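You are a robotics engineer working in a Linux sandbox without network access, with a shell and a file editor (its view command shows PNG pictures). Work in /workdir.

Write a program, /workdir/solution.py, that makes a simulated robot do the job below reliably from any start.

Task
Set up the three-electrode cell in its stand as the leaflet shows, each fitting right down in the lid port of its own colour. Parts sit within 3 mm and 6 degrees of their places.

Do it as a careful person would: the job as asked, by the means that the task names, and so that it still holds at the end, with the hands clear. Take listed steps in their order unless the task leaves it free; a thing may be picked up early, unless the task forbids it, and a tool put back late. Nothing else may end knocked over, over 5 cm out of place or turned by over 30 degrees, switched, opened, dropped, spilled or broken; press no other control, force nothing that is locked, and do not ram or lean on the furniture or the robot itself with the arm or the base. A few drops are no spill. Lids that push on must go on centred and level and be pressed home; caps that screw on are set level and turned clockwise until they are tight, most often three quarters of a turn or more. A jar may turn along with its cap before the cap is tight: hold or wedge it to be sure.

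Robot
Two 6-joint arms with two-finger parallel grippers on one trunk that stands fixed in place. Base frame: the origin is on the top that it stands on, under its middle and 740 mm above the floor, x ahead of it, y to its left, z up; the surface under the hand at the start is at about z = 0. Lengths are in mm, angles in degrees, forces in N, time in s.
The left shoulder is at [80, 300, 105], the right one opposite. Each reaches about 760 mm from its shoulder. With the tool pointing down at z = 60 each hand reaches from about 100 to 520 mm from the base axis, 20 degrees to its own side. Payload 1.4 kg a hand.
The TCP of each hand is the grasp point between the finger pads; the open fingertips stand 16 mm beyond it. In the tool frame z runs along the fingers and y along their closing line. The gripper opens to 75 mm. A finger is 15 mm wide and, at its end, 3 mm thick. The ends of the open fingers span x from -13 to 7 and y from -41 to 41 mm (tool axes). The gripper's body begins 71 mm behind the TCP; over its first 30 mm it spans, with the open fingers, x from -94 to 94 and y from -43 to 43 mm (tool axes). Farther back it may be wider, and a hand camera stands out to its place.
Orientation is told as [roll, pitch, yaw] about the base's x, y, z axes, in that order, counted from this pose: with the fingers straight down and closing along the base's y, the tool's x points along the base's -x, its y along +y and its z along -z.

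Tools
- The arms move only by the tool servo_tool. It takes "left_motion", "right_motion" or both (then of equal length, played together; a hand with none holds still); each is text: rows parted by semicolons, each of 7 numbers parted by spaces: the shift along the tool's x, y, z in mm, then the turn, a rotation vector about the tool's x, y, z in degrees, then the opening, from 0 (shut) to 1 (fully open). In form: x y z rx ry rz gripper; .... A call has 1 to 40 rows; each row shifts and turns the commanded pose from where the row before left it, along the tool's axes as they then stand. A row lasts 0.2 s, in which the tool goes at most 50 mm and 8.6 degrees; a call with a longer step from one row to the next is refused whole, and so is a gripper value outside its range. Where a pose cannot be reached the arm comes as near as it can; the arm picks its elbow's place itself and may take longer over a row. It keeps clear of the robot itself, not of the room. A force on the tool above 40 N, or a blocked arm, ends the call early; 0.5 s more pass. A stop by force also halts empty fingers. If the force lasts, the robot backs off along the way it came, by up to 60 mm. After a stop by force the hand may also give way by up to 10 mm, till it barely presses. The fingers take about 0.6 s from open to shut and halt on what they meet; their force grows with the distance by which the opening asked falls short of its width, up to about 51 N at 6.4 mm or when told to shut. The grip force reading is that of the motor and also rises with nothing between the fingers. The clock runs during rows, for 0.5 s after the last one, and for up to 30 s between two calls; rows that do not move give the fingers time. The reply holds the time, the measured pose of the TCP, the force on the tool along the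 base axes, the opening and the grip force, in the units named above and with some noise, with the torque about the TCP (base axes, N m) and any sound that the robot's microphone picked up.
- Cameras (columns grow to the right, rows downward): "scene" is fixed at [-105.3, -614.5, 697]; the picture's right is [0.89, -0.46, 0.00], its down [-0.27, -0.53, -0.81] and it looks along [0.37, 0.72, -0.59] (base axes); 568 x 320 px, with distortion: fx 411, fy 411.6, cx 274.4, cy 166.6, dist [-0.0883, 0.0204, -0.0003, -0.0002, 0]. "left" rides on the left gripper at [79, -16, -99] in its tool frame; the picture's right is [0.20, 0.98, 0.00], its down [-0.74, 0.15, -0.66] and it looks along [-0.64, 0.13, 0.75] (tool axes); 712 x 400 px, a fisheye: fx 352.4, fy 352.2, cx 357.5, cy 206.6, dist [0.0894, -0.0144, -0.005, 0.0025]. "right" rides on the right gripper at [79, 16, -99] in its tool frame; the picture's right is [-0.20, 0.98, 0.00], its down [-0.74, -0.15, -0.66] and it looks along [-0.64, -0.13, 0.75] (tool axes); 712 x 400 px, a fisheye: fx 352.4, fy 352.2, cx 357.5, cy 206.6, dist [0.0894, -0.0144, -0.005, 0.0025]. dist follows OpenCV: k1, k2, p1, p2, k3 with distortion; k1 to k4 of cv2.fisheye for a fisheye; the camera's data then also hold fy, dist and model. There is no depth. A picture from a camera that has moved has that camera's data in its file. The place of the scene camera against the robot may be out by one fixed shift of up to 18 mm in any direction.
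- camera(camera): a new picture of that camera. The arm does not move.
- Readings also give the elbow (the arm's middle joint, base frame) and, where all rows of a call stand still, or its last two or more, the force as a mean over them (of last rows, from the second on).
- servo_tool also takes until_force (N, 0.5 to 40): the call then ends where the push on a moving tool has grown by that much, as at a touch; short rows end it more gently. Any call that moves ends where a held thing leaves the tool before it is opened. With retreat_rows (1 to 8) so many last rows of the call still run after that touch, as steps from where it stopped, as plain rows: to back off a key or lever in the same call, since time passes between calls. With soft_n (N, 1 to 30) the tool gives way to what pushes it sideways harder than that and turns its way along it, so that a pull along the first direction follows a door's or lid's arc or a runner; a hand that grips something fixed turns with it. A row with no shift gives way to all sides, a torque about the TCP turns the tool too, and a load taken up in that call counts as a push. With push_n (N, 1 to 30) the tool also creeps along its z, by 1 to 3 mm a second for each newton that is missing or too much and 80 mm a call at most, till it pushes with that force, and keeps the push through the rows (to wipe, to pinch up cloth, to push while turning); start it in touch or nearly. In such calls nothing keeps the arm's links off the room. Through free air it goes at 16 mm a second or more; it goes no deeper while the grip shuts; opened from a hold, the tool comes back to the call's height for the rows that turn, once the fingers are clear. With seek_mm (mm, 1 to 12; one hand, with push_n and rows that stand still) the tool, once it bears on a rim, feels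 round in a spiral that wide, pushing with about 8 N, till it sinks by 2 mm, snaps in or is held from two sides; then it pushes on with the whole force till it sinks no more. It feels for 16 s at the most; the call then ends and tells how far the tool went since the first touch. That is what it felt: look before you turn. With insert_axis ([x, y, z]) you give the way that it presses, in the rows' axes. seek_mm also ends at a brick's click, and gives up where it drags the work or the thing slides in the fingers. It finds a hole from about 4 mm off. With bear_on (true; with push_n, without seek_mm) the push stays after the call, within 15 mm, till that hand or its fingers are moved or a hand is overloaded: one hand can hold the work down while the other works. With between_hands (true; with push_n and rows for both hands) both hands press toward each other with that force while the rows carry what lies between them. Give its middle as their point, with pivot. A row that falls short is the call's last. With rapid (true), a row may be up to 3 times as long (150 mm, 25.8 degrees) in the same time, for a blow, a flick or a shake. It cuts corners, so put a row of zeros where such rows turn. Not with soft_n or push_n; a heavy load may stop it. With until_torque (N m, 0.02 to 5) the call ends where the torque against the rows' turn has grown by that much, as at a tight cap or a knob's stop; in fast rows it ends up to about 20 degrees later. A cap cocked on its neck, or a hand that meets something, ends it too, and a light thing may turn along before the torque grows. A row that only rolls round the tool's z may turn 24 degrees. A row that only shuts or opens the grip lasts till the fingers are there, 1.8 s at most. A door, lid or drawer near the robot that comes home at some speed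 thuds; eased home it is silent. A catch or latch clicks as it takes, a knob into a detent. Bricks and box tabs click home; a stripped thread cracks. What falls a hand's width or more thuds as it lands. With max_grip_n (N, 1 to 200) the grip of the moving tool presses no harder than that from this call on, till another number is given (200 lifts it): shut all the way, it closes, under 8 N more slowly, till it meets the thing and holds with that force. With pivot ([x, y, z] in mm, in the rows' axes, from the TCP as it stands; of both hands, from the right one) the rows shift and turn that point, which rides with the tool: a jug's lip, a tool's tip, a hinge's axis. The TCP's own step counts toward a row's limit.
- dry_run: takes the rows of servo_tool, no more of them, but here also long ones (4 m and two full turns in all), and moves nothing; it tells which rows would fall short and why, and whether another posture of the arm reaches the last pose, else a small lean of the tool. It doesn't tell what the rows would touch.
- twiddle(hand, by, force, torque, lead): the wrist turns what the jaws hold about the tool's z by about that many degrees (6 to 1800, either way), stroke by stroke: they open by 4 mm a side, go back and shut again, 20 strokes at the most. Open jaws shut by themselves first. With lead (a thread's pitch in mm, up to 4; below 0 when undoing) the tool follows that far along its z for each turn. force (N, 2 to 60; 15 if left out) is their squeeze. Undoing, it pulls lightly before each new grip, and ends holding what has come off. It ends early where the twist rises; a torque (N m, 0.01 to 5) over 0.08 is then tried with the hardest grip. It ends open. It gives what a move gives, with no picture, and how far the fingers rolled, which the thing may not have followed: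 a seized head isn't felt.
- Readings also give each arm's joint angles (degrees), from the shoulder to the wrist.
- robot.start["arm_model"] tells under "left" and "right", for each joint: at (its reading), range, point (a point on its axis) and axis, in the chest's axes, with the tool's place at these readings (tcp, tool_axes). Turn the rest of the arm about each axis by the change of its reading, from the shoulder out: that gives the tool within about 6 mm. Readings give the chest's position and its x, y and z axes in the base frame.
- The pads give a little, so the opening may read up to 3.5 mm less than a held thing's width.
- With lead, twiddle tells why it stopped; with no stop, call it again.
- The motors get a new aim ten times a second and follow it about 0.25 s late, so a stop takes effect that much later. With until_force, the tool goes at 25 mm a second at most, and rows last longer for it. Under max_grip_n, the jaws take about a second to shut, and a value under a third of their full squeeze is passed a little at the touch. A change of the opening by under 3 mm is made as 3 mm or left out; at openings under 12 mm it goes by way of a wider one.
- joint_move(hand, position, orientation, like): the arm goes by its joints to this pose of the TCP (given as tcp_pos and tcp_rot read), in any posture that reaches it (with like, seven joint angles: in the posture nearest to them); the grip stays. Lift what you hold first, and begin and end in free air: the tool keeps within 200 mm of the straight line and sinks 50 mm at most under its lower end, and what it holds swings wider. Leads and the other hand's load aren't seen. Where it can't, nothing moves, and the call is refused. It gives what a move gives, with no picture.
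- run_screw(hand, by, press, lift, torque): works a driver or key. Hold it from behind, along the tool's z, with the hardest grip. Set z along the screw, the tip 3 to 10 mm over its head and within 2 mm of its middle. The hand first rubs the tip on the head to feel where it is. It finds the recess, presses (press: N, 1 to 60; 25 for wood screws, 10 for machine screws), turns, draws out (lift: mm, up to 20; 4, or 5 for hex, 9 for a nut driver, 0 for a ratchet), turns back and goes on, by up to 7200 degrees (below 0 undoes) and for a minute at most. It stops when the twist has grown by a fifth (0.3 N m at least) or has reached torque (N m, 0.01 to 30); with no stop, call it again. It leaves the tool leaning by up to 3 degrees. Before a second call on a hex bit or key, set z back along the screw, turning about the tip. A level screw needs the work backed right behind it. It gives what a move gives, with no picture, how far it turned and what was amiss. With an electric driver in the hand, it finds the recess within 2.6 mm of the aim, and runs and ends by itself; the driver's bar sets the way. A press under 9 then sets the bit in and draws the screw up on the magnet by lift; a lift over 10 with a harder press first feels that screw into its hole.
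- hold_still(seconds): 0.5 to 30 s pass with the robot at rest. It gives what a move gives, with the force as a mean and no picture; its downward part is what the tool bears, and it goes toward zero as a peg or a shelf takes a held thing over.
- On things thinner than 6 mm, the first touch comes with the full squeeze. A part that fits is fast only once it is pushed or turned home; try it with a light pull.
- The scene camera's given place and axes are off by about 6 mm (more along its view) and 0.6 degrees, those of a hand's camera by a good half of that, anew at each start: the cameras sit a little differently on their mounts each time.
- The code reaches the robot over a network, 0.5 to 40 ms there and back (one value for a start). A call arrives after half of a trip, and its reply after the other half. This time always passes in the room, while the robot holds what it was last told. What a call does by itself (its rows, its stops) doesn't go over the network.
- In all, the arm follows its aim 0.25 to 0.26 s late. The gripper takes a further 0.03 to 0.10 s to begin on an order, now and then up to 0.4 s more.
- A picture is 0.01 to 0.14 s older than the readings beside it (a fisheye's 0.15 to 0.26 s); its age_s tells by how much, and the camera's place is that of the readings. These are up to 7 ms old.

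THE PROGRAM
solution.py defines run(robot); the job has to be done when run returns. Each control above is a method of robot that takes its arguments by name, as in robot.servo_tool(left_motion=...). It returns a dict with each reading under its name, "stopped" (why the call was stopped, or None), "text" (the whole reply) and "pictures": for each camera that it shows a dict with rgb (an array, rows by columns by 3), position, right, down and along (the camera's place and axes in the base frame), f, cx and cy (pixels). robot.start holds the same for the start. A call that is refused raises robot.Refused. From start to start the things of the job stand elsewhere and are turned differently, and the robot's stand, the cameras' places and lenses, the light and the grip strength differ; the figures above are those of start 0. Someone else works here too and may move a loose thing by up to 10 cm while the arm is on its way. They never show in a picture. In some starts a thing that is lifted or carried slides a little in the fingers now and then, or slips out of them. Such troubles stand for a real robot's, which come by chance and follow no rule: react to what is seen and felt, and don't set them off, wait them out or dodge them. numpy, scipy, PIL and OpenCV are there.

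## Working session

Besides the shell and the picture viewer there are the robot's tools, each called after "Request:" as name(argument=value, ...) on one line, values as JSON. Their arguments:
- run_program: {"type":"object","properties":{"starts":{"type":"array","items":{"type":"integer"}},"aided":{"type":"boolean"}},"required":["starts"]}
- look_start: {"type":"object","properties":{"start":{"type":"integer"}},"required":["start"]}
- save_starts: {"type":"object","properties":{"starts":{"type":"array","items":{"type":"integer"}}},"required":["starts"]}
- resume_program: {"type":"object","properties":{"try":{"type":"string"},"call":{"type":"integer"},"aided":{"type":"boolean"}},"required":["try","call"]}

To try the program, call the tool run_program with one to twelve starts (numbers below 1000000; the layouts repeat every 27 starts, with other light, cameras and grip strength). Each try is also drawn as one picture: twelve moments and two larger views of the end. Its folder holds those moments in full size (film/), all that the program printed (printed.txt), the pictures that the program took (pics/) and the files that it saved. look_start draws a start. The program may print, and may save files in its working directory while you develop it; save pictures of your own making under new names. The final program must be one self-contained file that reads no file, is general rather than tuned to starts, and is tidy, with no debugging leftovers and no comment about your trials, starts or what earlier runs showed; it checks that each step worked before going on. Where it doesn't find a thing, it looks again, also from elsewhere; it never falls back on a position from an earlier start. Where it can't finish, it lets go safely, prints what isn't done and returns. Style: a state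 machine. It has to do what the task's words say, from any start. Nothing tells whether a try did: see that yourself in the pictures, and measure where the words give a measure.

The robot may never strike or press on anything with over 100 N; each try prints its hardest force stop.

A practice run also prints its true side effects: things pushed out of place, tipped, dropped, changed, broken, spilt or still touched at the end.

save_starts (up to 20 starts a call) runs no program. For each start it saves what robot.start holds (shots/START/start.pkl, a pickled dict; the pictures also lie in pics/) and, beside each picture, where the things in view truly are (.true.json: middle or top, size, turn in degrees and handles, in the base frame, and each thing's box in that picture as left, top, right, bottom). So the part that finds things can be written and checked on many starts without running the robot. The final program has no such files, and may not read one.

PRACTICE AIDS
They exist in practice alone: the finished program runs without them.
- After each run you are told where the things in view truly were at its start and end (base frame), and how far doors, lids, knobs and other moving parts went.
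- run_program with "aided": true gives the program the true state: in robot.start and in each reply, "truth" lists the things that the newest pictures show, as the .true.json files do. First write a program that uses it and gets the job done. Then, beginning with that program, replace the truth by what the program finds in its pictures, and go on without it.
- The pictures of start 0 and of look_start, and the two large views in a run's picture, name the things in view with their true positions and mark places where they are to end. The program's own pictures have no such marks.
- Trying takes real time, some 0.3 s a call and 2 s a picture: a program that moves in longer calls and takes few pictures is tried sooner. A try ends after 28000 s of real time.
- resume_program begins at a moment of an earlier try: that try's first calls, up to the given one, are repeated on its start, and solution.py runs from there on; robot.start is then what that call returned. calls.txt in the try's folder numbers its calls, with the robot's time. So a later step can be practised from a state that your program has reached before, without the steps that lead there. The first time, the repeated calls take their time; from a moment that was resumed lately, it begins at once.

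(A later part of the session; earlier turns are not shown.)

```bash
cd /workdir; ls; wc -l src/*.py; cat src/80_job.py
```

```text
__pycache__
dev
pics
runs
shots
solution.py
src
start0
   100 src/10_geometry.py
   275 src/20_arm.py
   111 src/30_room.py
   107 src/40_view.py
   217 src/45_shapes.py
   156 src/50_fit.py
   118 src/55_model.py
   231 src/60_eyes.py
   192 src/70_plan.py
   506 src/80_job.py
  2013 total


# ---------------------------------------------------------------- the job

OVERHEAD, HOVER, PATIENCE = 190, 4, 12


def note(*words): #DEV
    print(*words) #DEV


class Job:
    """The state machine. Each state is a method that returns the next one; Trouble leads to recover."""

    def __init__(self, robot):
        self.robot = robot
        left, right = self.arms = Arm(robot, "left"), Arm(robot, "right")
        left.other, right.other = right, left
        self.model = Model(self.arms)
        self.things = self.model.things
        self.eyes = Eyes(robot, self.model)
        self.plan = Planner(robot, self.model, self.eyes)
        self.places = {name: (self.things[part.parent], part.seat) for name, part in PARTS.items()}
        self.slots = {name: (self.things["rack"], shift([x, 0, RACK_TOP])) for name, x in SLOTS.items()}
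        for name, slot in self.slots.items():
            self.model.put(self.things[name], *slot, IN_HOLE)
        self.todo, self.setbacks, self.inspections = list(PARTS), 0, 0
        self.name = self.goal = self.arm = self.hold = self.height = self.rise = self.twist = None

    def run(self, state):
        while state and self.setbacks < PATIENCE + 8:
            note("--", state.__name__, self.name) #DEV
            try:
                state = state()
            except (Trouble, self.robot.Refused) as trouble:
                print("Setback: %s." % trouble)
                self.setbacks += 1
                state = self.recover
        print("Not done: %s." % ", ".join(self.todo) if self.todo else "The cell is set up.")

    # ---- helpers

    @property
    def thing(self):
        return self.things[self.name]

    @property
    def part(self):
        return PARTS[self.name]

    @property
    def parking(self):
        """Whether the part is on its way to somewhere else than its place."""
        return self.goal is not self.places[self.name]

    def parking_place(self):
        """The part's slot in the rack, or else a free spot on the table."""
        return self.slots.get(self.name) or (None, self.plan.free_spot(self.name, self.place(self.name)))

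    def goals(self):
        """Where to take the part, best first: to its place, to a parking place or, if it lies on its side, to where it
        lies so that it can be stood up."""
        W, places = self.model.pose(self.thing), [self.places[self.name], self.parking_place()]
        yield from places[:1] if self.thing.parent is self.things["rack"] else places
        for yaw in range(0, 360, 30) if lying(W) else ():
            spot = self.plan.free_spot(self.name, self.place(self.name)) @ turn(2, yaw * RAD) @ shift(W[:3, 3] * [-1, -1, 0]) @ W
            if any(self.plan.grip(self.name, spot, *place) for place in places):
                yield None, spot

    def place(self, name):
        parent, local = self.places[name]
        return self.model.pose(parent) @ local

    def seat(self, name, x=None):
        parent, local = self.goal if name == self.name else self.places[name]
        return self.model.pose(parent, x) @ local

    def lid_astray(self):
        """How far the lid is shifted (x, y) and turned from its place over the stand, and that place."""
        place = self.model.pose(self.things["stand"]) @ PARTS["cell"].seat @ self.places["lid"][1]
        M = inv(place) @ self.model.pose(self.things["lid"])
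        return M[:2, 3], yaw_of(M), place

    def in_hand(self):
        return inv(self.arm.hand()) @ self.model.pose(self.thing)

    def offset(self, name):
        """Where a part's tip is from where it belongs, in the axes of its seat, and the covariance of that."""
        def tip(x):
            M = inv(self.seat(name, x)) @ self.model.pose(self.things[name], x)
            return shift(apply(M, [tip_of(name)])[..., 0, :] - tip_of(name))

        M, spread = self.model.expect(tip)
        return M[:3, 3], spread[:3, :3]

    def lean(self, name):
        return lean_of(inv(self.seat(name)) @ self.model.pose(self.things[name])) / RAD

    def travel(self, arm, q, level=None):
        """Takes an arm to a posture by a free way, first clearing the other arm out of it if need be."""
        if arm.spare(q) < 0:
            raise Trouble("the %s arm cannot reach there" % arm.side)
        if not self.model.children(arm.other):
            path = self.plan.room(arm, others=[]).route(arm.q, q, level)
            self.give_way(arm.other, path[::max(1, len(path) // 6)][::-1], q)
        path = self.plan.room(arm).route(arm.q, q, level)
        arm.follow(path, 200 if level is None else 120)

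    def give_way(self, arm, *postures):
        """Moves an idle arm aside if it is near the other arm in one of these postures."""
        room = self.plan.room(arm, others=np.vstack(postures))
        if room.apart(arm.q[None])[0] < 35:
            rests = np.array([self.rest(arm, side * RAD) for side in (0, 25, 50, 75)])
            goal = rests[np.argmax(np.minimum(room.clearance(rests), 25) + np.minimum(room.apart(rests), 60))]
            arm.follow(self.plan.room(arm).route(arm.q, goal), 200)

    @staticmethod
    def rest(arm, outward, radius=200, tilt=20):
        """A folded posture high over the table, turned outward from straight ahead."""
        yaw = -arm.mirror * outward
        return arm.ik(hand_pose(arm.base + [radius * np.cos(yaw), radius * np.sin(yaw), 215], yaw, tilt * RAD))

    def visit(self, arm, postures):
        """Takes an arm to the first of the postures that it has a free way to."""
        for q in postures:
            with suppress(Trouble):
                return arm.follow(self.plan.room(arm).route(arm.q, q), 200)

    def search(self, names):
        """Looks over the table from ever new places until the named things are found."""
        for _ in range(14):
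            missing = [name for name in names if self.things[name].lost]
            blind = [arm for arm in self.arms if not self.eyes.oriented(arm)]
            if not missing and not blind:
                return
            weights = sum(self.eyes.unseen[name] for name in missing or ["stand"])
            arms = [arm for arm in self.arms if not self.model.children(arm)]
            if blind and not self.things["stand"].lost:
                arms = blind[:1]
                weights = 1.0 * (norm(self.eyes.spots - self.model.pose(self.things["stand"])[:3, 3]) < 90)
            options = {arm: self.plan.overviews(arm, weights) for arm in arms}
            arm = max(arms, key=lambda a: options[a][0][0] if options[a] else -1)
            self.visit(arm, [q for _, q in options[arm]])
            self.eyes.look(arm)
        missing = [name for name in names if self.things[name].lost]
        if missing:
            self.setbacks += 3
            raise Trouble("the %s is not to be found" % " and the ".join(missing))

    def lose(self, thing):
        """Marks a thing on the table as gone from its place, so that it is sought, first of all near there."""
        thing.lost = True
        self.eyes.unseen[thing.name][:] = 0.1 + (norm(self.eyes.spots - self.model.pose(thing)[:3, 3]) < 140)
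        raise Trouble("the %s is not where it was" % thing.name)

    def examine(self, arm, points):
        """Has an arm look at some points from close by."""
        self.visit(arm, self.plan.closeups(arm, [arm.other.q] * 2, points, np.eye(3), None))
        return self.eyes.look(arm)

    def watch(self, postures, again=False):
        """Has the idle arm look at the part and its seat from where that tells most, keeping clear of the working
        arm in the postures. With again, it looks from where it is."""
        watcher, seat = self.arm.other, self.seat(self.name)
        if not again:
            mouth = tip_of(self.name) + [0, 0, self.part.depth]
            middle = inv(self.part.seat)[:2, 3]
            points = apply(seat, np.vstack([mouth + np.outer([4, 10, 20, self.part.depth + 8], UP),
                                            circle(22 if self.name in PORTS else 38, mouth[2] + 1, 6, middle)]))
            if self.name == "lid" and not self.parking:
                points = np.vstack([points, apply(self.seat("cell"), circle(45, 10, 4))])
            R = seat[:3, :3]
            spread = np.linalg.inv(np.linalg.inv(R @ self.offset(self.name)[1] @ R.T) + np.eye(3) / 2 ** 2)
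            self.visit(watcher, self.plan.closeups(watcher, postures, points, spread, self.thing))
        return self.eyes.look(watcher)

    def over_seat(self, height, steer=False):
        """The tool's pose that holds the part upright and so high above its seat. With steer, a fitting that is in
        its port takes the lid back to its place, going a little beyond for the play between them."""
        seat = self.seat(self.name)
        if steer and self.name in PORTS and not self.parking:
            moved, turned, place = self.lid_astray()
            place = place @ upright(*np.clip(-moved / 3, -0.4, 0.4), 0, np.clip(-turned / 2, -1.5 * RAD, 1.5 * RAD))
            seat[:2, 3] = (place @ self.part.seat)[:2, 3]
        return seat @ shift(height * np.round(seat[2, :3])) @ self.twist @ inv(self.in_hand())

    def column(self):
        """The working arm's postures high over the seat, just over it and in it."""
        return self.arm.solve(np.array([self.over_seat(height) for height in (self.rise, self.part.depth, 0)]))

    def run_in(self, beyond=0):
        """A stroke that ends with the part's tip just over its seat, or goes on so far."""
        self.arm.stroke(self.over_seat(self.part.depth + HOVER), apply(self.in_hand(), [tip_of(self.name)])[0], -UP, beyond)

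    def disturb(self):
        """Allows for the play of the cell in its stand and of the parts in their seats, after one of them was touched."""
        for name, play in dict(cell=doubt(0.4, 0.4, 0, 0.3, 0.3, 0), lid=doubt(0.3, 0.3, 0.05, 0.2, 0.2, 2)).items():
            if name not in self.todo:
                self.model.loosen(self.things[name], play)
        for name in self.model.children(self.things["lid"]):
            self.model.loosen(self.things[name], doubt(0.15, 0.15, 0, 0.7, 0.7, 0))

    def raise_hand(self, arm, least):
        """Takes a hand straight up by at least so much, and on until it is clear, as far as the arm reaches."""
        heights = np.arange(least % 5, 150, 5)
        poses = shift(np.outer(heights, UP)) @ arm.hand()
        postures = arm.solve(poses)
        reachable = np.minimum.accumulate(arm.spare(postures)) > min(arm.spare(arm.q), 1) - 0.5
        merit = np.minimum(heights - least, 0) + np.minimum(self.plan.room(arm, others=[]).clearance(postures), 12) - heights / 1000
        if reachable.any():
            arm.slide(poses[np.argmax(merit[reachable])], 45)

    def read_label(self):
        """Finds out which long side of the stand has the label, and so which way round the lid goes."""
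        for arm, side in [(arm, side) for side in (-1, 1) for arm in self.arms]:
            if abs(self.eyes.label) < 6:
                self.examine(arm, apply(self.model.pose(self.things["stand"]), [(x, 57 * side, 8) for x in (0, -60, 60)]))
        note("label", self.eyes.label) #DEV
        self.places["lid"] = self.things["cell"], PARTS["lid"].seat @ turn(2, np.pi * (self.eyes.label < 0))

    def set_down(self):
        """Supposes that the part rests on its seat, or somewhat higher, until pictures tell."""
        parent, local = self.goal
        self.thing.fell = lying(local)
        if parent is None:
            self.model.put(self.thing, None, local @ self.twist if self.name == "lid" else local, resting(local, NUDGED))
        else:
            self.model.put(self.thing, parent, local, doubt(0.5, 0.5, 3, 0.7, 0.7, 4 * (self.name == "lid")))

    def sits(self, name):
        """Whether a part is right down in its seat and, where that is its business, the lid is not turned."""
        offset = self.offset(name)[0]
        note("sits", name, offset.round(2), "lean %.1f lid %.1f" % (self.lean(name), self.lid_astray()[1] / RAD), self.lid_astray()[0].round(1)) #DEV
        return offset[2] < 2 and self.lean(name) < 4 and (name not in ("lid", "blue") or abs(self.lid_astray()[1]) < 4.5 * RAD)

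    def holding(self):
        return abs(self.arm.width - self.part.width + 1) < 4

    # ---- states

    def survey(self):
        """Folds both arms up and finds the stand, the parts and the leaflet."""
        for arm in self.arms:
            arm.opening = 0
            outward = -arm.mirror * arm.q[0]
            arm.follow(np.vstack([np.linspace(arm.q, self.rest(arm, outward, 300), 20),
                                  np.linspace(self.rest(arm, outward, 300), self.rest(arm, outward), 20)]), 150)
        for outward in (-40, 10, -15, -65):
            for arm in self.arms:
                missing = any(self.things[name].lost for name in FOUND) or not self.eyes.oriented(arm)
                if self.eyes.leaflet_score < 0.82 or missing and outward in (-40, 10):
                    self.visit(arm, [self.rest(arm, outward * RAD, 190, 16)])
                    self.eyes.look(arm)
        self.search(FOUND)
        return self.choose

    def choose(self):
        """Takes up the next part and decides how to grip it. If no grip gets it to its place, it is brought nearer first."""
        if not self.todo:
            return self.inspect
        if self.setbacks >= PATIENCE:
            return self.finish
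        self.name = self.todo[0]
        self.search({"stand", self.thing.root().name})
        if self.name == "lid":
            self.read_label()
        for self.goal in self.goals():
            grip = self.plan.grip(self.name, self.model.pose(self.thing), *self.goal)
            if grip:
                break
        else:
            self.setbacks += 3
            raise Trouble("no hand can carry the %s to its place" % self.name)
        self.setbacks += self.parking
        self.arm, self.hold, self.height, self.rise = grip
        note(self.arm.side, "tilt %.0f rise %.0f" % (180 - lean_of(self.hold) / RAD, self.rise)) #DEV
        return self.approach

    def approach(self):
        """Brings the open hand up to the part, checking from above and from close by that it is still there."""
        arm, was, seen = self.arm, self.model.pose(self.thing), {}
        arm.opening = self.part.openings[0] / OPEN
        low = stand_off(self.name)
        high = OVERHEAD - (was @ inv(self.hold))[2, 3]
        for lifts in np.arange(high, low + 25, -15), [low]:
            grip = self.model.pose(self.thing) @ inv(self.hold)
            postures = arm.solve(shift(np.outer(lifts, UP)) @ grip)
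            postures = postures[arm.spare(postures) > 1]
            if len(postures):
                self.give_way(arm.other, arm.solve(np.array([grip, shift([0, 0, self.rise]) @ grip])))
                self.travel(arm, postures[0])
                seen = self.eyes.look(arm)
                moved = unsmall(inv(was) @ self.model.pose(self.thing)) / UNITS
                if norm(moved[:3]) > 12 or (self.name != "cell" and abs(moved[5]) > 8):
                    raise Trouble("the %s has moved" % self.name)
        self.plan.tried.append(self.hold)
        if seen.get(self.name):
            return self.grasp
        if self.thing.parent is None or not seen.get(self.thing.root().name):
            self.lose(self.thing.root())
        self.setbacks += 1
        return self.retrieve

    def grasp(self):
        """Slides the jaws round the part, centres them and shuts them."""
        arm, part = self.arm, self.part
        grip = self.model.pose(self.thing) @ inv(self.hold)
        point = apply(self.hold, [(0, 0, self.height)])
        arm.slide(grip, 45)
        for attempt in range(5):
            miss = apply(inv(arm.hand()) @ grip, point)[0] - point[0]
            note("grip miss", miss.round(1)) #DEV
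            if abs(miss[1]) < (0.9 if self.name in PORTS else 1.5) and norm(miss) < 2.2 + 0.4 * attempt:
                break
            if attempt and norm(miss) > 9:
                raise Trouble("something is in the way of the jaws")
            arm.stroke(grip, point[0], -UP)
        hold = self.in_hand()
        arm.grip(0, part.force)
        note("width", arm.width, arm.reply[arm.side + "_grasp_force"]) #DEV
        if not self.holding():
            raise Trouble("the jaws did not shut on the %s" % self.name)
        if self.thing.parent:
            self.model.loosen(self.thing.root(), doubt(0.7, 0.7, 0, 0, 0, 0.4))
        centre = shift([0, 0, self.height])
        askew = unsmall(hold @ inv(self.hold))
        hold = hold @ centre
        hold[1, 3], hold[:3, :3] = 0, (turn(1, askew[4]) @ self.hold)[:3, :3]
        pivot = shift(hold[:3, 3])
        hold = hold @ inv(centre)
        self.model.put(self.thing, arm, hold, spread_about(inv(hold) @ pivot, np.array([1.2, 0.25, 1.2, 0.5, 1.2, 0.5]))
                       + doubt(0, 0, 0, 0, 0, 2))
        return self.lift

    def lift(self):
        """Draws the part straight up and checks that it came along."""
        self.arm.slide(shift([0, 0, self.rise]) @ self.arm.hand(), 40)
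        if not self.holding():
            raise Trouble("the %s slipped out of the jaws" % self.name)
        return self.carry

    def carry(self):
        """Brings the part upright over its seat and checks there that both are as thought."""
        arm = self.arm
        self.search(["stand"])
        self.plan.open_up(self.model.pose(self.thing)[:3, 3], self.seat(self.name)[:3, 3])
        self.twist, self.rise = self.plan.setting(arm, self.name, self.seat(self.name), self.goal[0])
        if self.twist is None:
            self.goal = self.places[self.name] if self.parking and self.setbacks % 2 else self.parking_place()
            raise Trouble("the %s cannot be set down there as it is held" % self.name)
        was, column = self.seat(self.name), self.column()
        self.give_way(arm.other, column)
        self.travel(arm, column[0], arm.hand())
        if not self.holding():
            raise Trouble("the %s slipped out of the jaws" % self.name)
        self.model.loosen(self.thing, self.model.slack(self.thing) / 10)
        seen = self.eyes.look(arm)
        seen.update({name: True for name, shown in self.watch(column).items() if shown})
        if not (self.parking or seen.get("stand") or seen.get(self.part.parent)):
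            self.lose(self.things["stand"])
        if norm((self.seat(self.name) - was)[:3, 3]) > 12:
            raise Trouble("the place for the %s has moved" % self.name)
        if not (self.parking or seen.get(self.name)):
            raise Trouble("the %s does not show in the jaws" % self.name)
        return self.align if self.goal[0] else self.lower

    def align(self):
        """Lowers the part to just over its seat and centres it there, seen from two sides."""
        arm, leeway = self.arm, 1.3 if self.name == "cell" else 1
        arm.slide(self.over_seat(self.part.depth + HOVER + 3), 40)
        self.watch(None, again=True)
        mouth = apply(self.seat(self.name), [tip_of(self.name) + self.part.depth * UP])
        if self.plan.lens(arm).shows(self.model.eye(arm), mouth, 5, 480)[0]:
            self.eyes.look(arm)
        for _ in range(2):
            offset, spread = self.offset(self.name)
            note("offset", offset.round(2), np.sqrt(np.diag(spread)).round(2), "lean %.1f" % self.lean(self.name)) #DEV
            if spread[0, 0] + spread[1, 1] < (0.5 * leeway) ** 2:
                break
            self.watch(self.column())
        for _ in range(3):
            for _ in range(3):
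                self.run_in()
                note("   stroke", self.offset(self.name)[0].round(2), "lean %.1f" % self.lean(self.name)) #DEV
                offset = self.offset(self.name)[0]
                if norm(offset[:2]) < 0.8 * leeway or offset[2] < self.part.depth - 2:
                    break
            self.watch(None, again=True)
            offset, spread = self.offset(self.name)
            note("offset", offset.round(2), np.sqrt(np.diag(spread)).round(2), "lean %.1f" % self.lean(self.name)) #DEV
            if offset[2] < self.part.depth - 2.5 and norm(offset[:2]) < 2:
                return self.lower
            if norm(offset[:2]) < 1.1 * leeway and self.lean(self.name) < 2:
                break
        return self.enter

    def enter(self):
        """Runs the part into the mouth of its seat and checks that it has gone in."""
        self.run_in(HOVER + 7.4)
        note("entered", self.offset(self.name)[0].round(2), self.arm.force) #DEV
        self.model.loosen(self.thing, self.model.slack(self.thing) / 4)
        self.disturb()
        self.watch(None, again=True)
        offset = self.offset(self.name)[0]
        note("seen", offset.round(2), "lean %.1f" % self.lean(self.name)) #DEV
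        if offset[2] > self.part.depth - 3 or not self.holding():
            raise Trouble("the %s did not go in" % self.name)
        return self.lower

    def lower(self):
        """Lowers the part all the way, and again if it stays high or has left the lid out of place."""
        for attempt in range(4):
            if attempt or self.offset(self.name)[0][2] > 20:
                self.arm.slide(self.over_seat(min(12, self.part.depth - 4), True), 30, free=False)
                note("down", self.offset(self.name)[0].round(2), self.arm.force) #DEV
            self.arm.slide(self.over_seat(-min(attempt, 2), True), 25, free=False)
            note("down", self.offset(self.name)[0].round(2), self.arm.force) #DEV
            self.disturb()
            self.watch(None, again=True)
            moved, turned, _ = self.lid_astray()
            astray = norm(moved) > 1.4 if self.name == "green" else self.name != "cell" and abs(turned) > 2.6 * RAD
            note("seen", self.offset(self.name)[0].round(2), "lean %.1f lid %.1f" % (self.lean(self.name), turned / RAD), moved.round(1)) #DEV
            if self.offset(self.name)[0][2] < 2.5 and (self.parking or not astray):
                break
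        return self.release

    def release(self):
        """Opens the jaws and draws the hand straight up."""
        self.arm.grip(self.part.openings[1])
        self.set_down()
        self.raise_hand(self.arm, stand_off(self.name))
        self.disturb()
        return self.choose if self.parking else self.check

    def check(self):
        """Looks whether the part sits right down in its seat, and if it seems not to, again from elsewhere."""
        seen = self.eyes.look(self.arm).get(self.name)
        for attempt in range(3):
            if attempt:
                self.set_down()
            seen = self.watch([self.arm.q] * 2, again=not attempt).get(self.name) or seen and not attempt
            if seen and self.sits(self.name):
                self.todo.remove(self.name)
                self.setbacks, self.plan.tried = 0, []
                return self.choose
        raise Trouble("the %s does not sit right" % self.name)

    def inspect(self):
        """Looks over the finished cell, from several sides if need be. Fittings that are amiss are put in once more."""
        self.inspections += 1
        amiss = list(PARTS)[1:]
        for arm in self.arms * 2:
            if amiss:
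                for name in amiss:
                    self.model.loosen(self.things[name], doubt(0, 0, 1.5, 0, 0, 0))
                seen = self.examine(arm, apply(self.seat("lid"), circle(22, LID_TOP, 6)))
                amiss = [name for name in amiss if seen.get(name) is False or not self.sits(name)]
        note("amiss", amiss) #DEV
        self.todo = amiss
        return self.choose if amiss and "lid" not in amiss and self.inspections < 2 else self.finish

    def recover(self):
        """Gets the hand clear after a setback and goes back to the step that makes up for it."""
        if self.arm is None:
            return self.survey if self.setbacks < PATIENCE / 2 else self.finish
        if self.thing.parent is not self.arm:
            self.arm.grip(max(self.arm.width, self.part.openings[1]))
            self.raise_hand(self.arm, 25)
            return self.choose
        if not self.holding():
            return self.retrieve
        if not self.parking and (self.setbacks % 5 == 0 or self.setbacks >= PATIENCE):
            self.goal = self.parking_place()
        self.raise_hand(self.arm, 15)
        return self.carry

    def retrieve(self):
        """Looks for a missing part in its slot and in its seat. If it is in neither, it is sought on the table."""
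        arm, thing = self.arm, self.thing
        below = upright(*self.model.pose(thing)[:2, 3], 0, 0)
        self.model.put(thing, None, below, NUDGED)
        thing.lost = True
        with suppress(Trouble):
            arm.grip(self.part.openings[0])
            self.raise_hand(arm, 25)
        for self.goal in filter(None, (self.slots.get(self.name), self.places[self.name])):
            for watcher in arm, arm.other:
                self.set_down()
                seen = self.examine(watcher, apply(self.seat(self.name), circle(8, self.part.grips[0][0], 4))).get(self.name)
                if seen:
                    return self.choose if self.parking else self.check
                if seen is False:
                    break
        self.model.put(thing, None, below, NUDGED)
        thing.fell = True
        self.lose(thing)

    def finish(self):
        """Folds both arms up, clear of everything."""
        for arm in self.arms:
            self.visit(arm, [self.rest(arm, side * RAD) for side in (25, 0, 50)])


def run(robot):
    job = Job(robot)
    job.run(job.survey)
```

```bash
cd /workdir; cat src/60_eyes.py src/50_fit.py
```

```text
# ---------------------------------------------------------------- looking

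def doubt(*sigma):
    """The covariance of a small pose with these deviations in mm and degrees."""
    return np.diag(np.square(sigma * UNITS))


def resting(M, spread):
    """The covariance, in its own axes, of a thing that rests at M and has the covariance spread along the table."""
    R = np.kron(np.eye(2), M[:3, :3])
    return R.T @ (spread + doubt(0, 0, 0.5, 1.5, 1.5, 0) * (M[2, 3] > 1)) @ R


ON_TABLE = doubt(100, 100, 0.1, 0.03, 0.03, 10)
IN_HOLE = doubt(0.3, 0.3, 0.15, 0.5, 0.5, 0.01)
NUDGED = doubt(4, 4, 0, 0, 0, 4)
SPOTTED = doubt(5, 5, 0, 0, 0, 2.5)
BLUR = doubt(0.25, 0.25, 0.25, 0.1, 0.1, 0.1)
BENCH = np.array([[0, -680], [680, 680]])
FOUND = dict(stand=0.6, lid=0.45, cell=0.55, rack=0.6, **dict.fromkeys(PORTS, 0.6))
SUPPORT = dict(stand=0.55, lid=0.6, cell=0.45, black=0.58, yellow=0.55, red=0.6, blue=0.6, green=0.62)


class Eyes:
    """Takes pictures and keeps the model up to date with what they show."""

    def __init__(self, robot, model):
        self.robot, self.model, self.things = robot, model, model.things
        self.label, self.leaflet_score, self.album = 0.0, 0.0, []
        self.spots = np.mgrid[60:620:40, -640:641:40, 20:21].reshape(3, -1).T.astype(float)
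        self.unseen = {name: np.ones(len(self.spots)) for name in FOUND}
        for arm in model.arms:
            self.seat_camera(View(robot.start["pictures"][arm.side], arm, fingers=True))
            self.find_leaflet(View(robot.start["pictures"][arm.side], arm))

    def seat_camera(self, view):
        """Finds where the camera sits on the hand from the fingers that it sees."""
        def fingers(x):
            return inv(view.arm.lens_seat(x[..., view.arm.slot]))

        fit = Fit(view, fingers_shape(view.arm.width), *self.model.expect(fingers))
        if fit.support > 0.6:
            self.model.update(fingers, fit.M, fit.information, fit.pull)

    def oriented(self, arm):
        """Whether the arm's camera knows which way is up."""
        spread = self.model.expect(lambda x: inv(self.model.eye(arm, x)))[1]
        return spread[3, 3] + spread[4, 4] < (1.3 * RAD) ** 2

    def look(self, arm):
        """Takes a picture. Returns, for the things that should show in it, whether they did."""
        self.model.age()
        view = View(self.robot.camera(camera=arm.side)["pictures"][arm.side], arm)
        seen = {}
        for name in ("stand", "lid", "rack", "cell", *PORTS):
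            thing = self.things[name]
            if name not in ("stand", "lid") and not self.oriented(arm):
                break
            if name not in seen and not thing.lost:
                seen.update(self.track(view, thing))
            if thing.parent is None and (thing.lost or thing.fell or seen.get(name) is False):
                seen.update(self.find(view, thing))
        if self.oriented(arm):
            covered = view.lens.shows(self.model.eye(arm), self.spots, 35, 560)
            for weights in self.unseen.values():
                weights[covered] *= 0.15
        if len(self.album) < 10:
            self.find_leaflet(view)
        return seen

    def find_leaflet(self, view):
        """Places the leaflet by this picture and all before it together, for each one shows only a part of it."""
        leaflet, views = self.things["leaflet"], []
        spots, yaws, _ = leaflet.shape.stances[0]
        self.album.append((view.arm, view.arm.q, view.lens, {look: view.likeness[look] for look, _ in spots}))
        blocks = self.model.blocks([thing for thing in self.things.values() if thing is not leaflet])
        for arm, q, lens, maps in self.album:
            if self.oriented(arm):
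                eye, hidden = arm.hand(q) @ arm.lens_seat(), np.uint8(lens.hidden)
                for x, y, yaw, a, b, r, top in blocks:
                    X = apply(inv(eye) @ upright(x, y, 0, yaw), mirrored([(a + r, b + r, 0), (a + r, b + r, top)]))
                    if X[:, 2].min() > 0:
                        cv2.fillConvexPoly(hidden, cv2.convexHull(np.int32(lens.pixel(X))), 1)
                views.append((lens, eye, maps, hidden > 0))
        found = views and candidates(views, spots, yaws, (250, -680), (580, 680), 8, 0.5)
        if found and found[0][0] > 0.7:
            self.leaflet_score = found[0][0]
            self.model.put(leaflet, None, found[0][1], NUDGED)

    def unhidden(self, eyes, points, but):
        """Which points no thing hides from their eyes."""
        free = np.ones(len(points), bool)
        for other in self.things.values():
            if other is not but and other.placed():
                M = inv(self.model.pose(other))
                free &= ~other.shape.hides(apply(M, points), apply(M, eyes), 0.3)
        return free

    def free_sight(self, arm, eye, points, but):
        """Which points are hidden from an arm's camera at eye neither by a thing nor by an arm."""
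        free = self.unhidden(eye[None], points, but)
        for each in self.model.arms:
            free &= ~each.hides(each.q, points, eye[None], each is not arm)
        return free

    def fit(self, view, thing, M, spread):
        eye = self.model.eye(view.arm)
        fit = Fit(view, thing.shape, M, spread + BLUR, lambda X: self.free_sight(view.arm, eye[:3, 3], apply(eye, X), thing))
        fit.shows = fit.count >= 18 and (thing.name in PORTS or fit.share > 0.25)
        fit.holds = fit.shows and fit.support > SUPPORT[thing.name] and fit.surprise < 30
        return fit

    def sighting(self, view, thing):
        return lambda x: inv(self.model.eye(view.arm, x)) @ self.model.pose(thing, x)

    def take_in(self, view, thing, fit):
        self.model.update(self.sighting(view, thing), fit.M, fit.information, fit.pull)
        if thing.name == "stand":
            self.read_label(view, fit.M)
        return {thing.name: True}

    def track(self, view, thing):
        """Looks for a thing where it should be, and if it is not there, as far off as it may have slid."""
        if not thing.placed():
            return {}
        if thing.name == "rack":
            seen = {}
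            for name in sorted(self.model.children(thing), key=SUPPORT.get, reverse=True):
                seen.update(self.track(view, self.things[name]))
            return {**seen, "rack": sum(seen.values()) >= len(seen) / 2} if seen else {}
        M, spread = self.model.expect(self.sighting(view, thing))
        if norm(M[:3, 3]) > (800 if thing.name == "stand" else 480):
            return {}
        fit = self.fit(view, thing, M, spread)
        if fit.shows and not fit.holds:
            slack = self.model.slack(thing)
            loose, slid = self.fit(view, thing, M, spread + slack), 0
            for slide in (15, 30) if thing.name == "cell" and isinstance(thing.parent, Arm) else ():
                lower = self.fit(view, thing, M @ shift(-slide * UP), spread + slack)
                if lower.holds and lower.support > max(0.55, loose.support + 0.1):
                    loose, slid = lower, slide
            if loose.holds and (slid or fit.surprise > 20 or loose.support > fit.support + 0.18):
                thing.local = thing.local @ shift(-slid * UP)
                self.model.loosen(thing, slack)
                fit = loose
            fit.holds = loose.holds
        if fit.holds:
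            return self.take_in(view, thing, fit)
        return {thing.name: False} if fit.count >= 30 and (thing.name in PORTS or fit.share > 0.5) else {}

    def spot(self, view, thing):
        """Poses at which a thing may rest on the table: all over it, or around the place that it has left."""
        was = None if thing.local is None else self.model.pose(thing)
        region = BENCH if thing.lost else was[:2, 3] + [[-140], [140]]
        heads = [(LOOKS[n], [(SLOTS[n], 0, RACK_TOP + k * HEAD_TOP[n]) for k in (0.3, 0.6, 0.85)])
                 for n in self.model.children(thing) if thing.name == "rack"]
        picture = view.lens, self.model.eye(view.arm), view.likeness, view.lens.hidden
        for spots, yaws, poses in thing.shape.stances[:None if thing.fell else 1]:
            for score, W in candidates([picture], spots + heads, yaws, *region, 3):
                if thing.name == "stand" and was is not None and abs(wrap(yaw_of(W) - yaw_of(was))) > np.pi / 2:
                    W = W @ turn(2, np.pi)
                if score > FOUND[thing.name] and not self.crowded(thing, W):
                    yield from W @ np.array(poses)

    def find(self, view, thing):
        """Looks for a thing on the table and takes the pose that fits best."""
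        if thing.name == "rack":
            return self.find_rack(view, thing)
        fits = [(self.fit_afresh(view, thing, W), W) for W in self.spot(view, thing)]
        fits = sorted([pair for pair in fits if pair[0].holds], key=lambda pair: -pair[0].support - pair[0].faint)
        if thing.fell: note("      found", [(round(f.support, 2), round(f.faint, 2), f.count, W[:3, 3].round(), W[:3, 2].round(1)) for f, W in fits]) #DEV
        if not fits:
            return {}
        fit, W = fits[0]
        if thing.lost or not self.agrees(view, thing, fit):
            self.model.put(thing, None, W, resting(W, ON_TABLE))
        return self.take_in(view, thing, fit)

    def find_rack(self, view, rack):
        """The rack is known by the fittings in it."""
        for W in list(self.spot(view, rack)):
            saved, M = self.model.save(), inv(self.model.eye(view.arm)) @ W
            self.model.put(rack, None, W, ON_TABLE)
            self.model.update(self.sighting(view, rack), M, np.linalg.pinv(SPOTTED))
            seen = self.track(view, rack)
            if seen.get("rack"):
                return seen
            self.model.restore(saved)
        return {}

    def fit_afresh(self, view, thing, W):
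        """Fits a thing that was spotted at W: its bearing is known then, its distance and lean hardly."""
        M, spread = self.model.expect(lambda x: inv(self.model.eye(view.arm, x)) @ W)
        sight = unit(inv(M)[:3, 3])
        bearing = np.zeros((6, 6))
        bearing[:3, :3] = (np.eye(3) - np.outer(sight, sight)) / 4 ** 2
        spread = np.linalg.inv(np.linalg.inv(spread + resting(W, ON_TABLE)) + bearing)
        fit = self.fit(view, thing, M, spread)
        fit = self.fit(view, thing, fit.M, spread / 4) if fit.support > 0.25 and fit.surprise < 30 else fit
        if thing.name in PORTS:
            fit.holds &= fit.share > 0.5 and fit.count > 30 and fit.support > 0.8
        elif lying(W):
            fit.holds &= fit.faint > 0.83  # Only its graduation tells which end of a lying cell is open.
        else:
            fit.holds &= fit.share > 0.5 and fit.count > 60
        return fit

    def agrees(self, view, thing, fit):
        M, spread = self.model.expect(self.sighting(view, thing))
        d = unsmall(inv(M) @ fit.M)
        return d @ np.linalg.solve(np.eye(6) + fit.information @ (spread + BLUR), fit.information @ d) < 25

    def crowded(self, thing, W):
        """Whether another known thing already stands at W."""
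        blocks = self.model.blocks([t for t in self.things.values() if t.root() is not thing and t.name != "leaflet"])
        return block_gaps(blocks, W[:3, 3]) < 15

    def read_label(self, view, M):
        """Weighs up whether the stand's label is on the long side towards its -y (above 0) or on the other."""
        eye = inv(M)[:3, 3]
        side = np.sign(eye[1])
        points = np.array([(x, 55 * side, z) for x in np.r_[-30:31:2, -62:-44:2, 46:63:2] for z in (7, 8.5, 10)])
        uv, pose = view.lens.pixel(apply(M, points)), self.model.pose(self.things["stand"])
        tall = norm(uv[0] - uv[2]) / 3
        if abs(eye[1]) > 120 and tall > 0.45 and view.lens.usable(uv).all():
            if self.free_sight(view.arm, apply(pose, [eye])[0], apply(pose, points), self.things["stand"]).all():
                level = cv2.remap(view.rgb, uv[None].astype(np.float32), None, cv2.INTER_LINEAR)[0].mean(1)
                lettering = level[:93].mean() - level[93:].mean()
                self.label -= side * tall * np.clip(lettering - 8, -8, 8)


# ---------------------------------------------------------------- fitting a shape to a picture

def trace(view, M, E):
    """Edge samples in the picture: pixels, outward normals, and how the pixels move with a small pose after M."""
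    X = apply(M, E[:, :3])
    uv = view.lens.pixel(X)
    J = np.stack([(view.lens.pixel(X + 0.01 * axis) - uv) / 0.01 for axis in M[:3, :3].T], -1)
    along, out = (np.einsum("nij,nj->ni", J, E[:, k:k + 3]) for k in (3, 6))
    normal = unit(along[:, ::-1] * [1, -1])
    normal *= np.where((normal * out).sum(1) < 0, -1, 1)[:, None]
    return uv, normal, np.concatenate([J, np.cross(E[:, None, :3], J)], -1)


def find_edges(view, uv, normal, looks, reach, gauge):
    """Along each normal, the offset and strength of the likeliest edge within reach pixels; rods are gauge wide."""
    def section(middle):
        at = middle[:, None, None] + s[:, None, None] * normal[:, None, None] + np.linspace(-1, 1, 5)[:, None] * along[:, None, None]
        at = at.reshape(len(uv), -1, 2).astype(np.float32)
        return cv2.remap(view.image, at, None, cv2.INTER_CUBIC, borderMode=cv2.BORDER_REPLICATE).reshape(len(uv), -1, 5, 3).mean(2)

    s = np.arange(-np.ceil(reach.max()) - 2, np.ceil(reach.max()) + 2.1, 0.5)
    along = normal[:, ::-1] * [1, -1] * np.where(looks == ROD, 4, 1.2)[:, None]
    cut = section(uv)
    level = np.einsum("nsc,nc->ns", cut, MIX[looks])
    strength = np.where((looks == LINE)[:, None], level[:, 3:-3] - (level[:, :-6] + level[:, 6:]) / 2, level[:, 2:-4] - level[:, 4:-2])
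    if ROD in looks:
        other = section(uv - gauge[:, None] * normal)
        one, two = cut[:, 2:-4] - cut[:, 4:-2], other[:, 4:-2] - other[:, 2:-4]
        alike = (one * two).sum(-1) / (np.maximum(norm(one), norm(two)) + 1e-6)
        strength = np.where((looks == ROD)[:, None], np.sqrt(np.maximum(alike, 0) * (norm(one) + norm(two))), strength)
    before, here, after = strength[:, :-2], strength[:, 1:-1], strength[:, 2:]
    s = s[4:-4] / reach[:, None]
    merit = np.where((here >= before) & (here > after) & (np.abs(s) <= 1), np.minimum(here, 25) * np.exp(-s * s), 0)
    at = np.arange(len(uv)), merit.argmax(1)
    a, b, c = before[at], here[at], after[at]
    return s[at] * reach + 0.25 * (a - c) / np.minimum(a - 2 * b + c, -1e-6), np.where(merit[at] > 0, b, 0)


def root(S):
    values, vectors = np.linalg.eigh((S + S.T) / 2)
    return vectors * np.sqrt(np.maximum(values, 1e-14))


def rough_fit(view, M, E, spread):
    """The small pose after M, within the covariance spread, that best lays the samples on edges of their look."""
    E = E[E[:, 9] < LINE]
    E = E[::len(E) // 120 + 1]
    uv, normal, J = trace(view, M, E)
    L, looks = root(spread), E[:, 9].astype(int)
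    moves = (J @ L).reshape(-1, 6) / np.sqrt(len(E))
    _, sizes, ways = np.linalg.svd(moves, full_matrices=False)
    weight = (normal[:, :, None] * -MIX[looks][:, None]).reshape(-1, 6).astype(np.float32)
    typical = np.where(looks == GLASS, 8, 25)
    best, width = np.zeros((1, 6)), np.full(6, 1.3)
    for blur in (6, 3, 3, 1.5, 1.5, 1):
        if blur > 1.5 and sizes[0] * width[0] < blur:
            continue
        n = 2500 if len(best) == 1 and sizes[0] > 4 else 700
        z = np.vstack([best, best[RNG.integers(0, len(best), n)] + RNG.normal(0, 1, (n, 6)) * width @ ways])
        at = np.clip(np.rint(uv + np.einsum("nij,kj->kni", J @ L, z)).astype(int), 0, view.lens.size - 1)
        slope = np.einsum("kni,ni->kn", view.slope(blur).reshape(-1, 6)[at[..., 1] * view.lens.size[0] + at[..., 0]], weight)
        score = np.tanh(slope / typical).mean(1) - 0.004 * (z * z).sum(1)
        best = z[np.argsort(-score)[:12]]
        width = np.minimum(0.6, 0.45 * blur / (sizes + 1e-9))
    return L @ best[0]


class Fit:
    """A shape's pose in the camera's frame, fitted to the edges from a guess with the covariance spread.

    support is the share of the samples in sight that lie on an edge, and faint the same for lines and rods alone.
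    information and pull give the cost of a further small pose d as d.information.d / 2 - pull.d, from the edges alone.
    """

    def __init__(self, view, shape, guess, spread, in_sight=None):
        self.view, self.shape, self.in_sight = view, shape, in_sight
        self.M, self.support, self.faint, self.surprise = guess, 0.0, 0.0, np.inf
        E = self.samples()
        self.count = (E[:, 9] < LINE).sum()
        if self.count < 12:
            return
        d = rough_fit(view, guess, E, spread)
        prior = np.eye(6 + len(MIX)) / 0.25 ** 2
        prior[:6, :6] = np.linalg.inv(spread + np.diag([1e-4] * 3 + [1e-9] * 3))
        for reach in (4, 3, 2.5, 2, 1.5):
            self.M = guess @ small(d)
            if reach in (4, 2.5):
                E = self.samples()
            if (E[:, 9] < LINE).sum() < 8:
                return
            uv, normal, J = trace(view, self.M, E)
            looks = E[:, 9].astype(int)
            J = np.einsum("ni,nij->nj", normal, J)
            gauge = 2 * ROD_RADIUS * (J[:, :3] * E[:, 6:9]).sum(1)
            offset, strength = find_edges(view, uv, normal, looks, np.where(looks == ROD, 1.5, 1) * reach, gauge)
            # Blur makes all edges of one look seem a little swollen or shrunk; that is fitted along with the pose.
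            J = np.c_[J, np.eye(len(MIX))[looks]]
            step, far = np.zeros(len(prior)), np.r_[d, np.zeros(len(MIX))]
            variance = 0.25 ** 2 + (2.0 / (strength + 1e-3)) ** 2
            for _ in range(3):
                miss = offset - J @ step
                weight = (strength > 2) / variance / (1 + miss ** 2 / (variance + (0.25 * reach) ** 2)) ** 2
                weight *= min(1, 50 / len(E))
                A = J.T @ (J * weight[:, None])
                step += np.linalg.solve(A + prior, J.T @ (weight * miss) - prior @ (far + step))
            d = unsmall(small(d) @ small(step[:6]))
        self.M, miss = guess @ small(d), offset - J @ step
        self.information = A[:6, :6] - A[:6, 6:] @ np.linalg.solve(A[6:, 6:] + prior[6:, 6:], A[6:, :6])
        self.pull = J[:, :6].T @ (weight * miss)
        self.good = (np.abs(miss) < 0.9) & (strength > np.where(looks < GLASS, 6, 3))
        self.support = self.good[looks != ROD].mean()
        self.faint = self.good[looks >= LINE].sum() / max((looks >= LINE).sum(), 20)
        self.surprise = d @ prior[:6, :6] @ d
        self.E, self.found, self.normal, self.weight, self.miss, self.strength = E, uv + offset[:, None] * normal, normal, weight, miss, strength #DEV

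    def samples(self):
        E, shows = self.shape.edges(inv(self.M)[:3, 3])
        X = apply(self.M, E[:, :3])
        facing = shows.sum()
        shows &= self.view.lens.usable(self.view.lens.pixel(X))
        if self.in_sight:
            shows[shows] = self.in_sight(X[shows])
        self.share = shows.sum() / max(facing, 1)
        self.index = np.flatnonzero(shows) #DEV
        return E[shows]


def candidates(views, spots, yaws, low, high, step, unseen=0.15):
    """Upright poses on the table between two corners where the spots have their looks, as (score, pose), best first.
    Each view is a lens, its pose, its likenesses and its hidden pixels; a spot that none shows scores as unseen."""
    rim = int(max(norm(np.array(points)[:, :2]).max() for _, points in spots) / step) + 2
    size = ((np.array(high) - low) / step).astype(int) + 1
    grid = low + step * np.mgrid[-rim:size[0] + rim, -rim:size[1] + rim].transpose(1, 2, 0)
    planes = {}
    for look, z in {(look, p[2]) for look, points in spots for p in points}:
        total, weights = 1e-3 * unseen, 1e-3
        for lens, eye, maps, hidden in views:
            X = apply(inv(eye), np.dstack([grid, np.full(grid.shape[:2], z)]))
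            uv = lens.pixel(X).astype(np.float32)
            weight = cv2.remap(np.float32(~hidden), uv, None, cv2.INTER_NEAREST) * np.float32(400 / norm(X)) ** 2
            total, weights = total + weight / 255 * cv2.remap(maps[look], uv, None, cv2.INTER_LINEAR), weights + weight
        planes[look, z] = total / weights
    best, best_yaw = np.zeros(size, np.float32), np.zeros(size)
    for yaw in yaws:
        score = 1
        for look, points in spots:
            cells = np.rint(apply(turn(2, yaw * RAD), points)[:, :2] / step).astype(int) + rim
            hits = sum(planes[look, p[2]][i:i + size[0], j:j + size[1]] for p, (i, j) in zip(points, cells))
            score = score * (hits / len(points) + 0.03)
        best_yaw[score > best] = yaw * RAD
        best = np.maximum(best, score)
    peaks = np.argwhere((best == cv2.dilate(best, np.ones((11, 11)))) & (best > 0.25 ** len(spots)))
    peaks = sorted(map(tuple, peaks), key=lambda k: -best[k])[:5]
    return [(best[k] ** (1 / len(spots)), upright(*(low + step * np.array(k)), 0, best_yaw[k])) for k in peaks]
```

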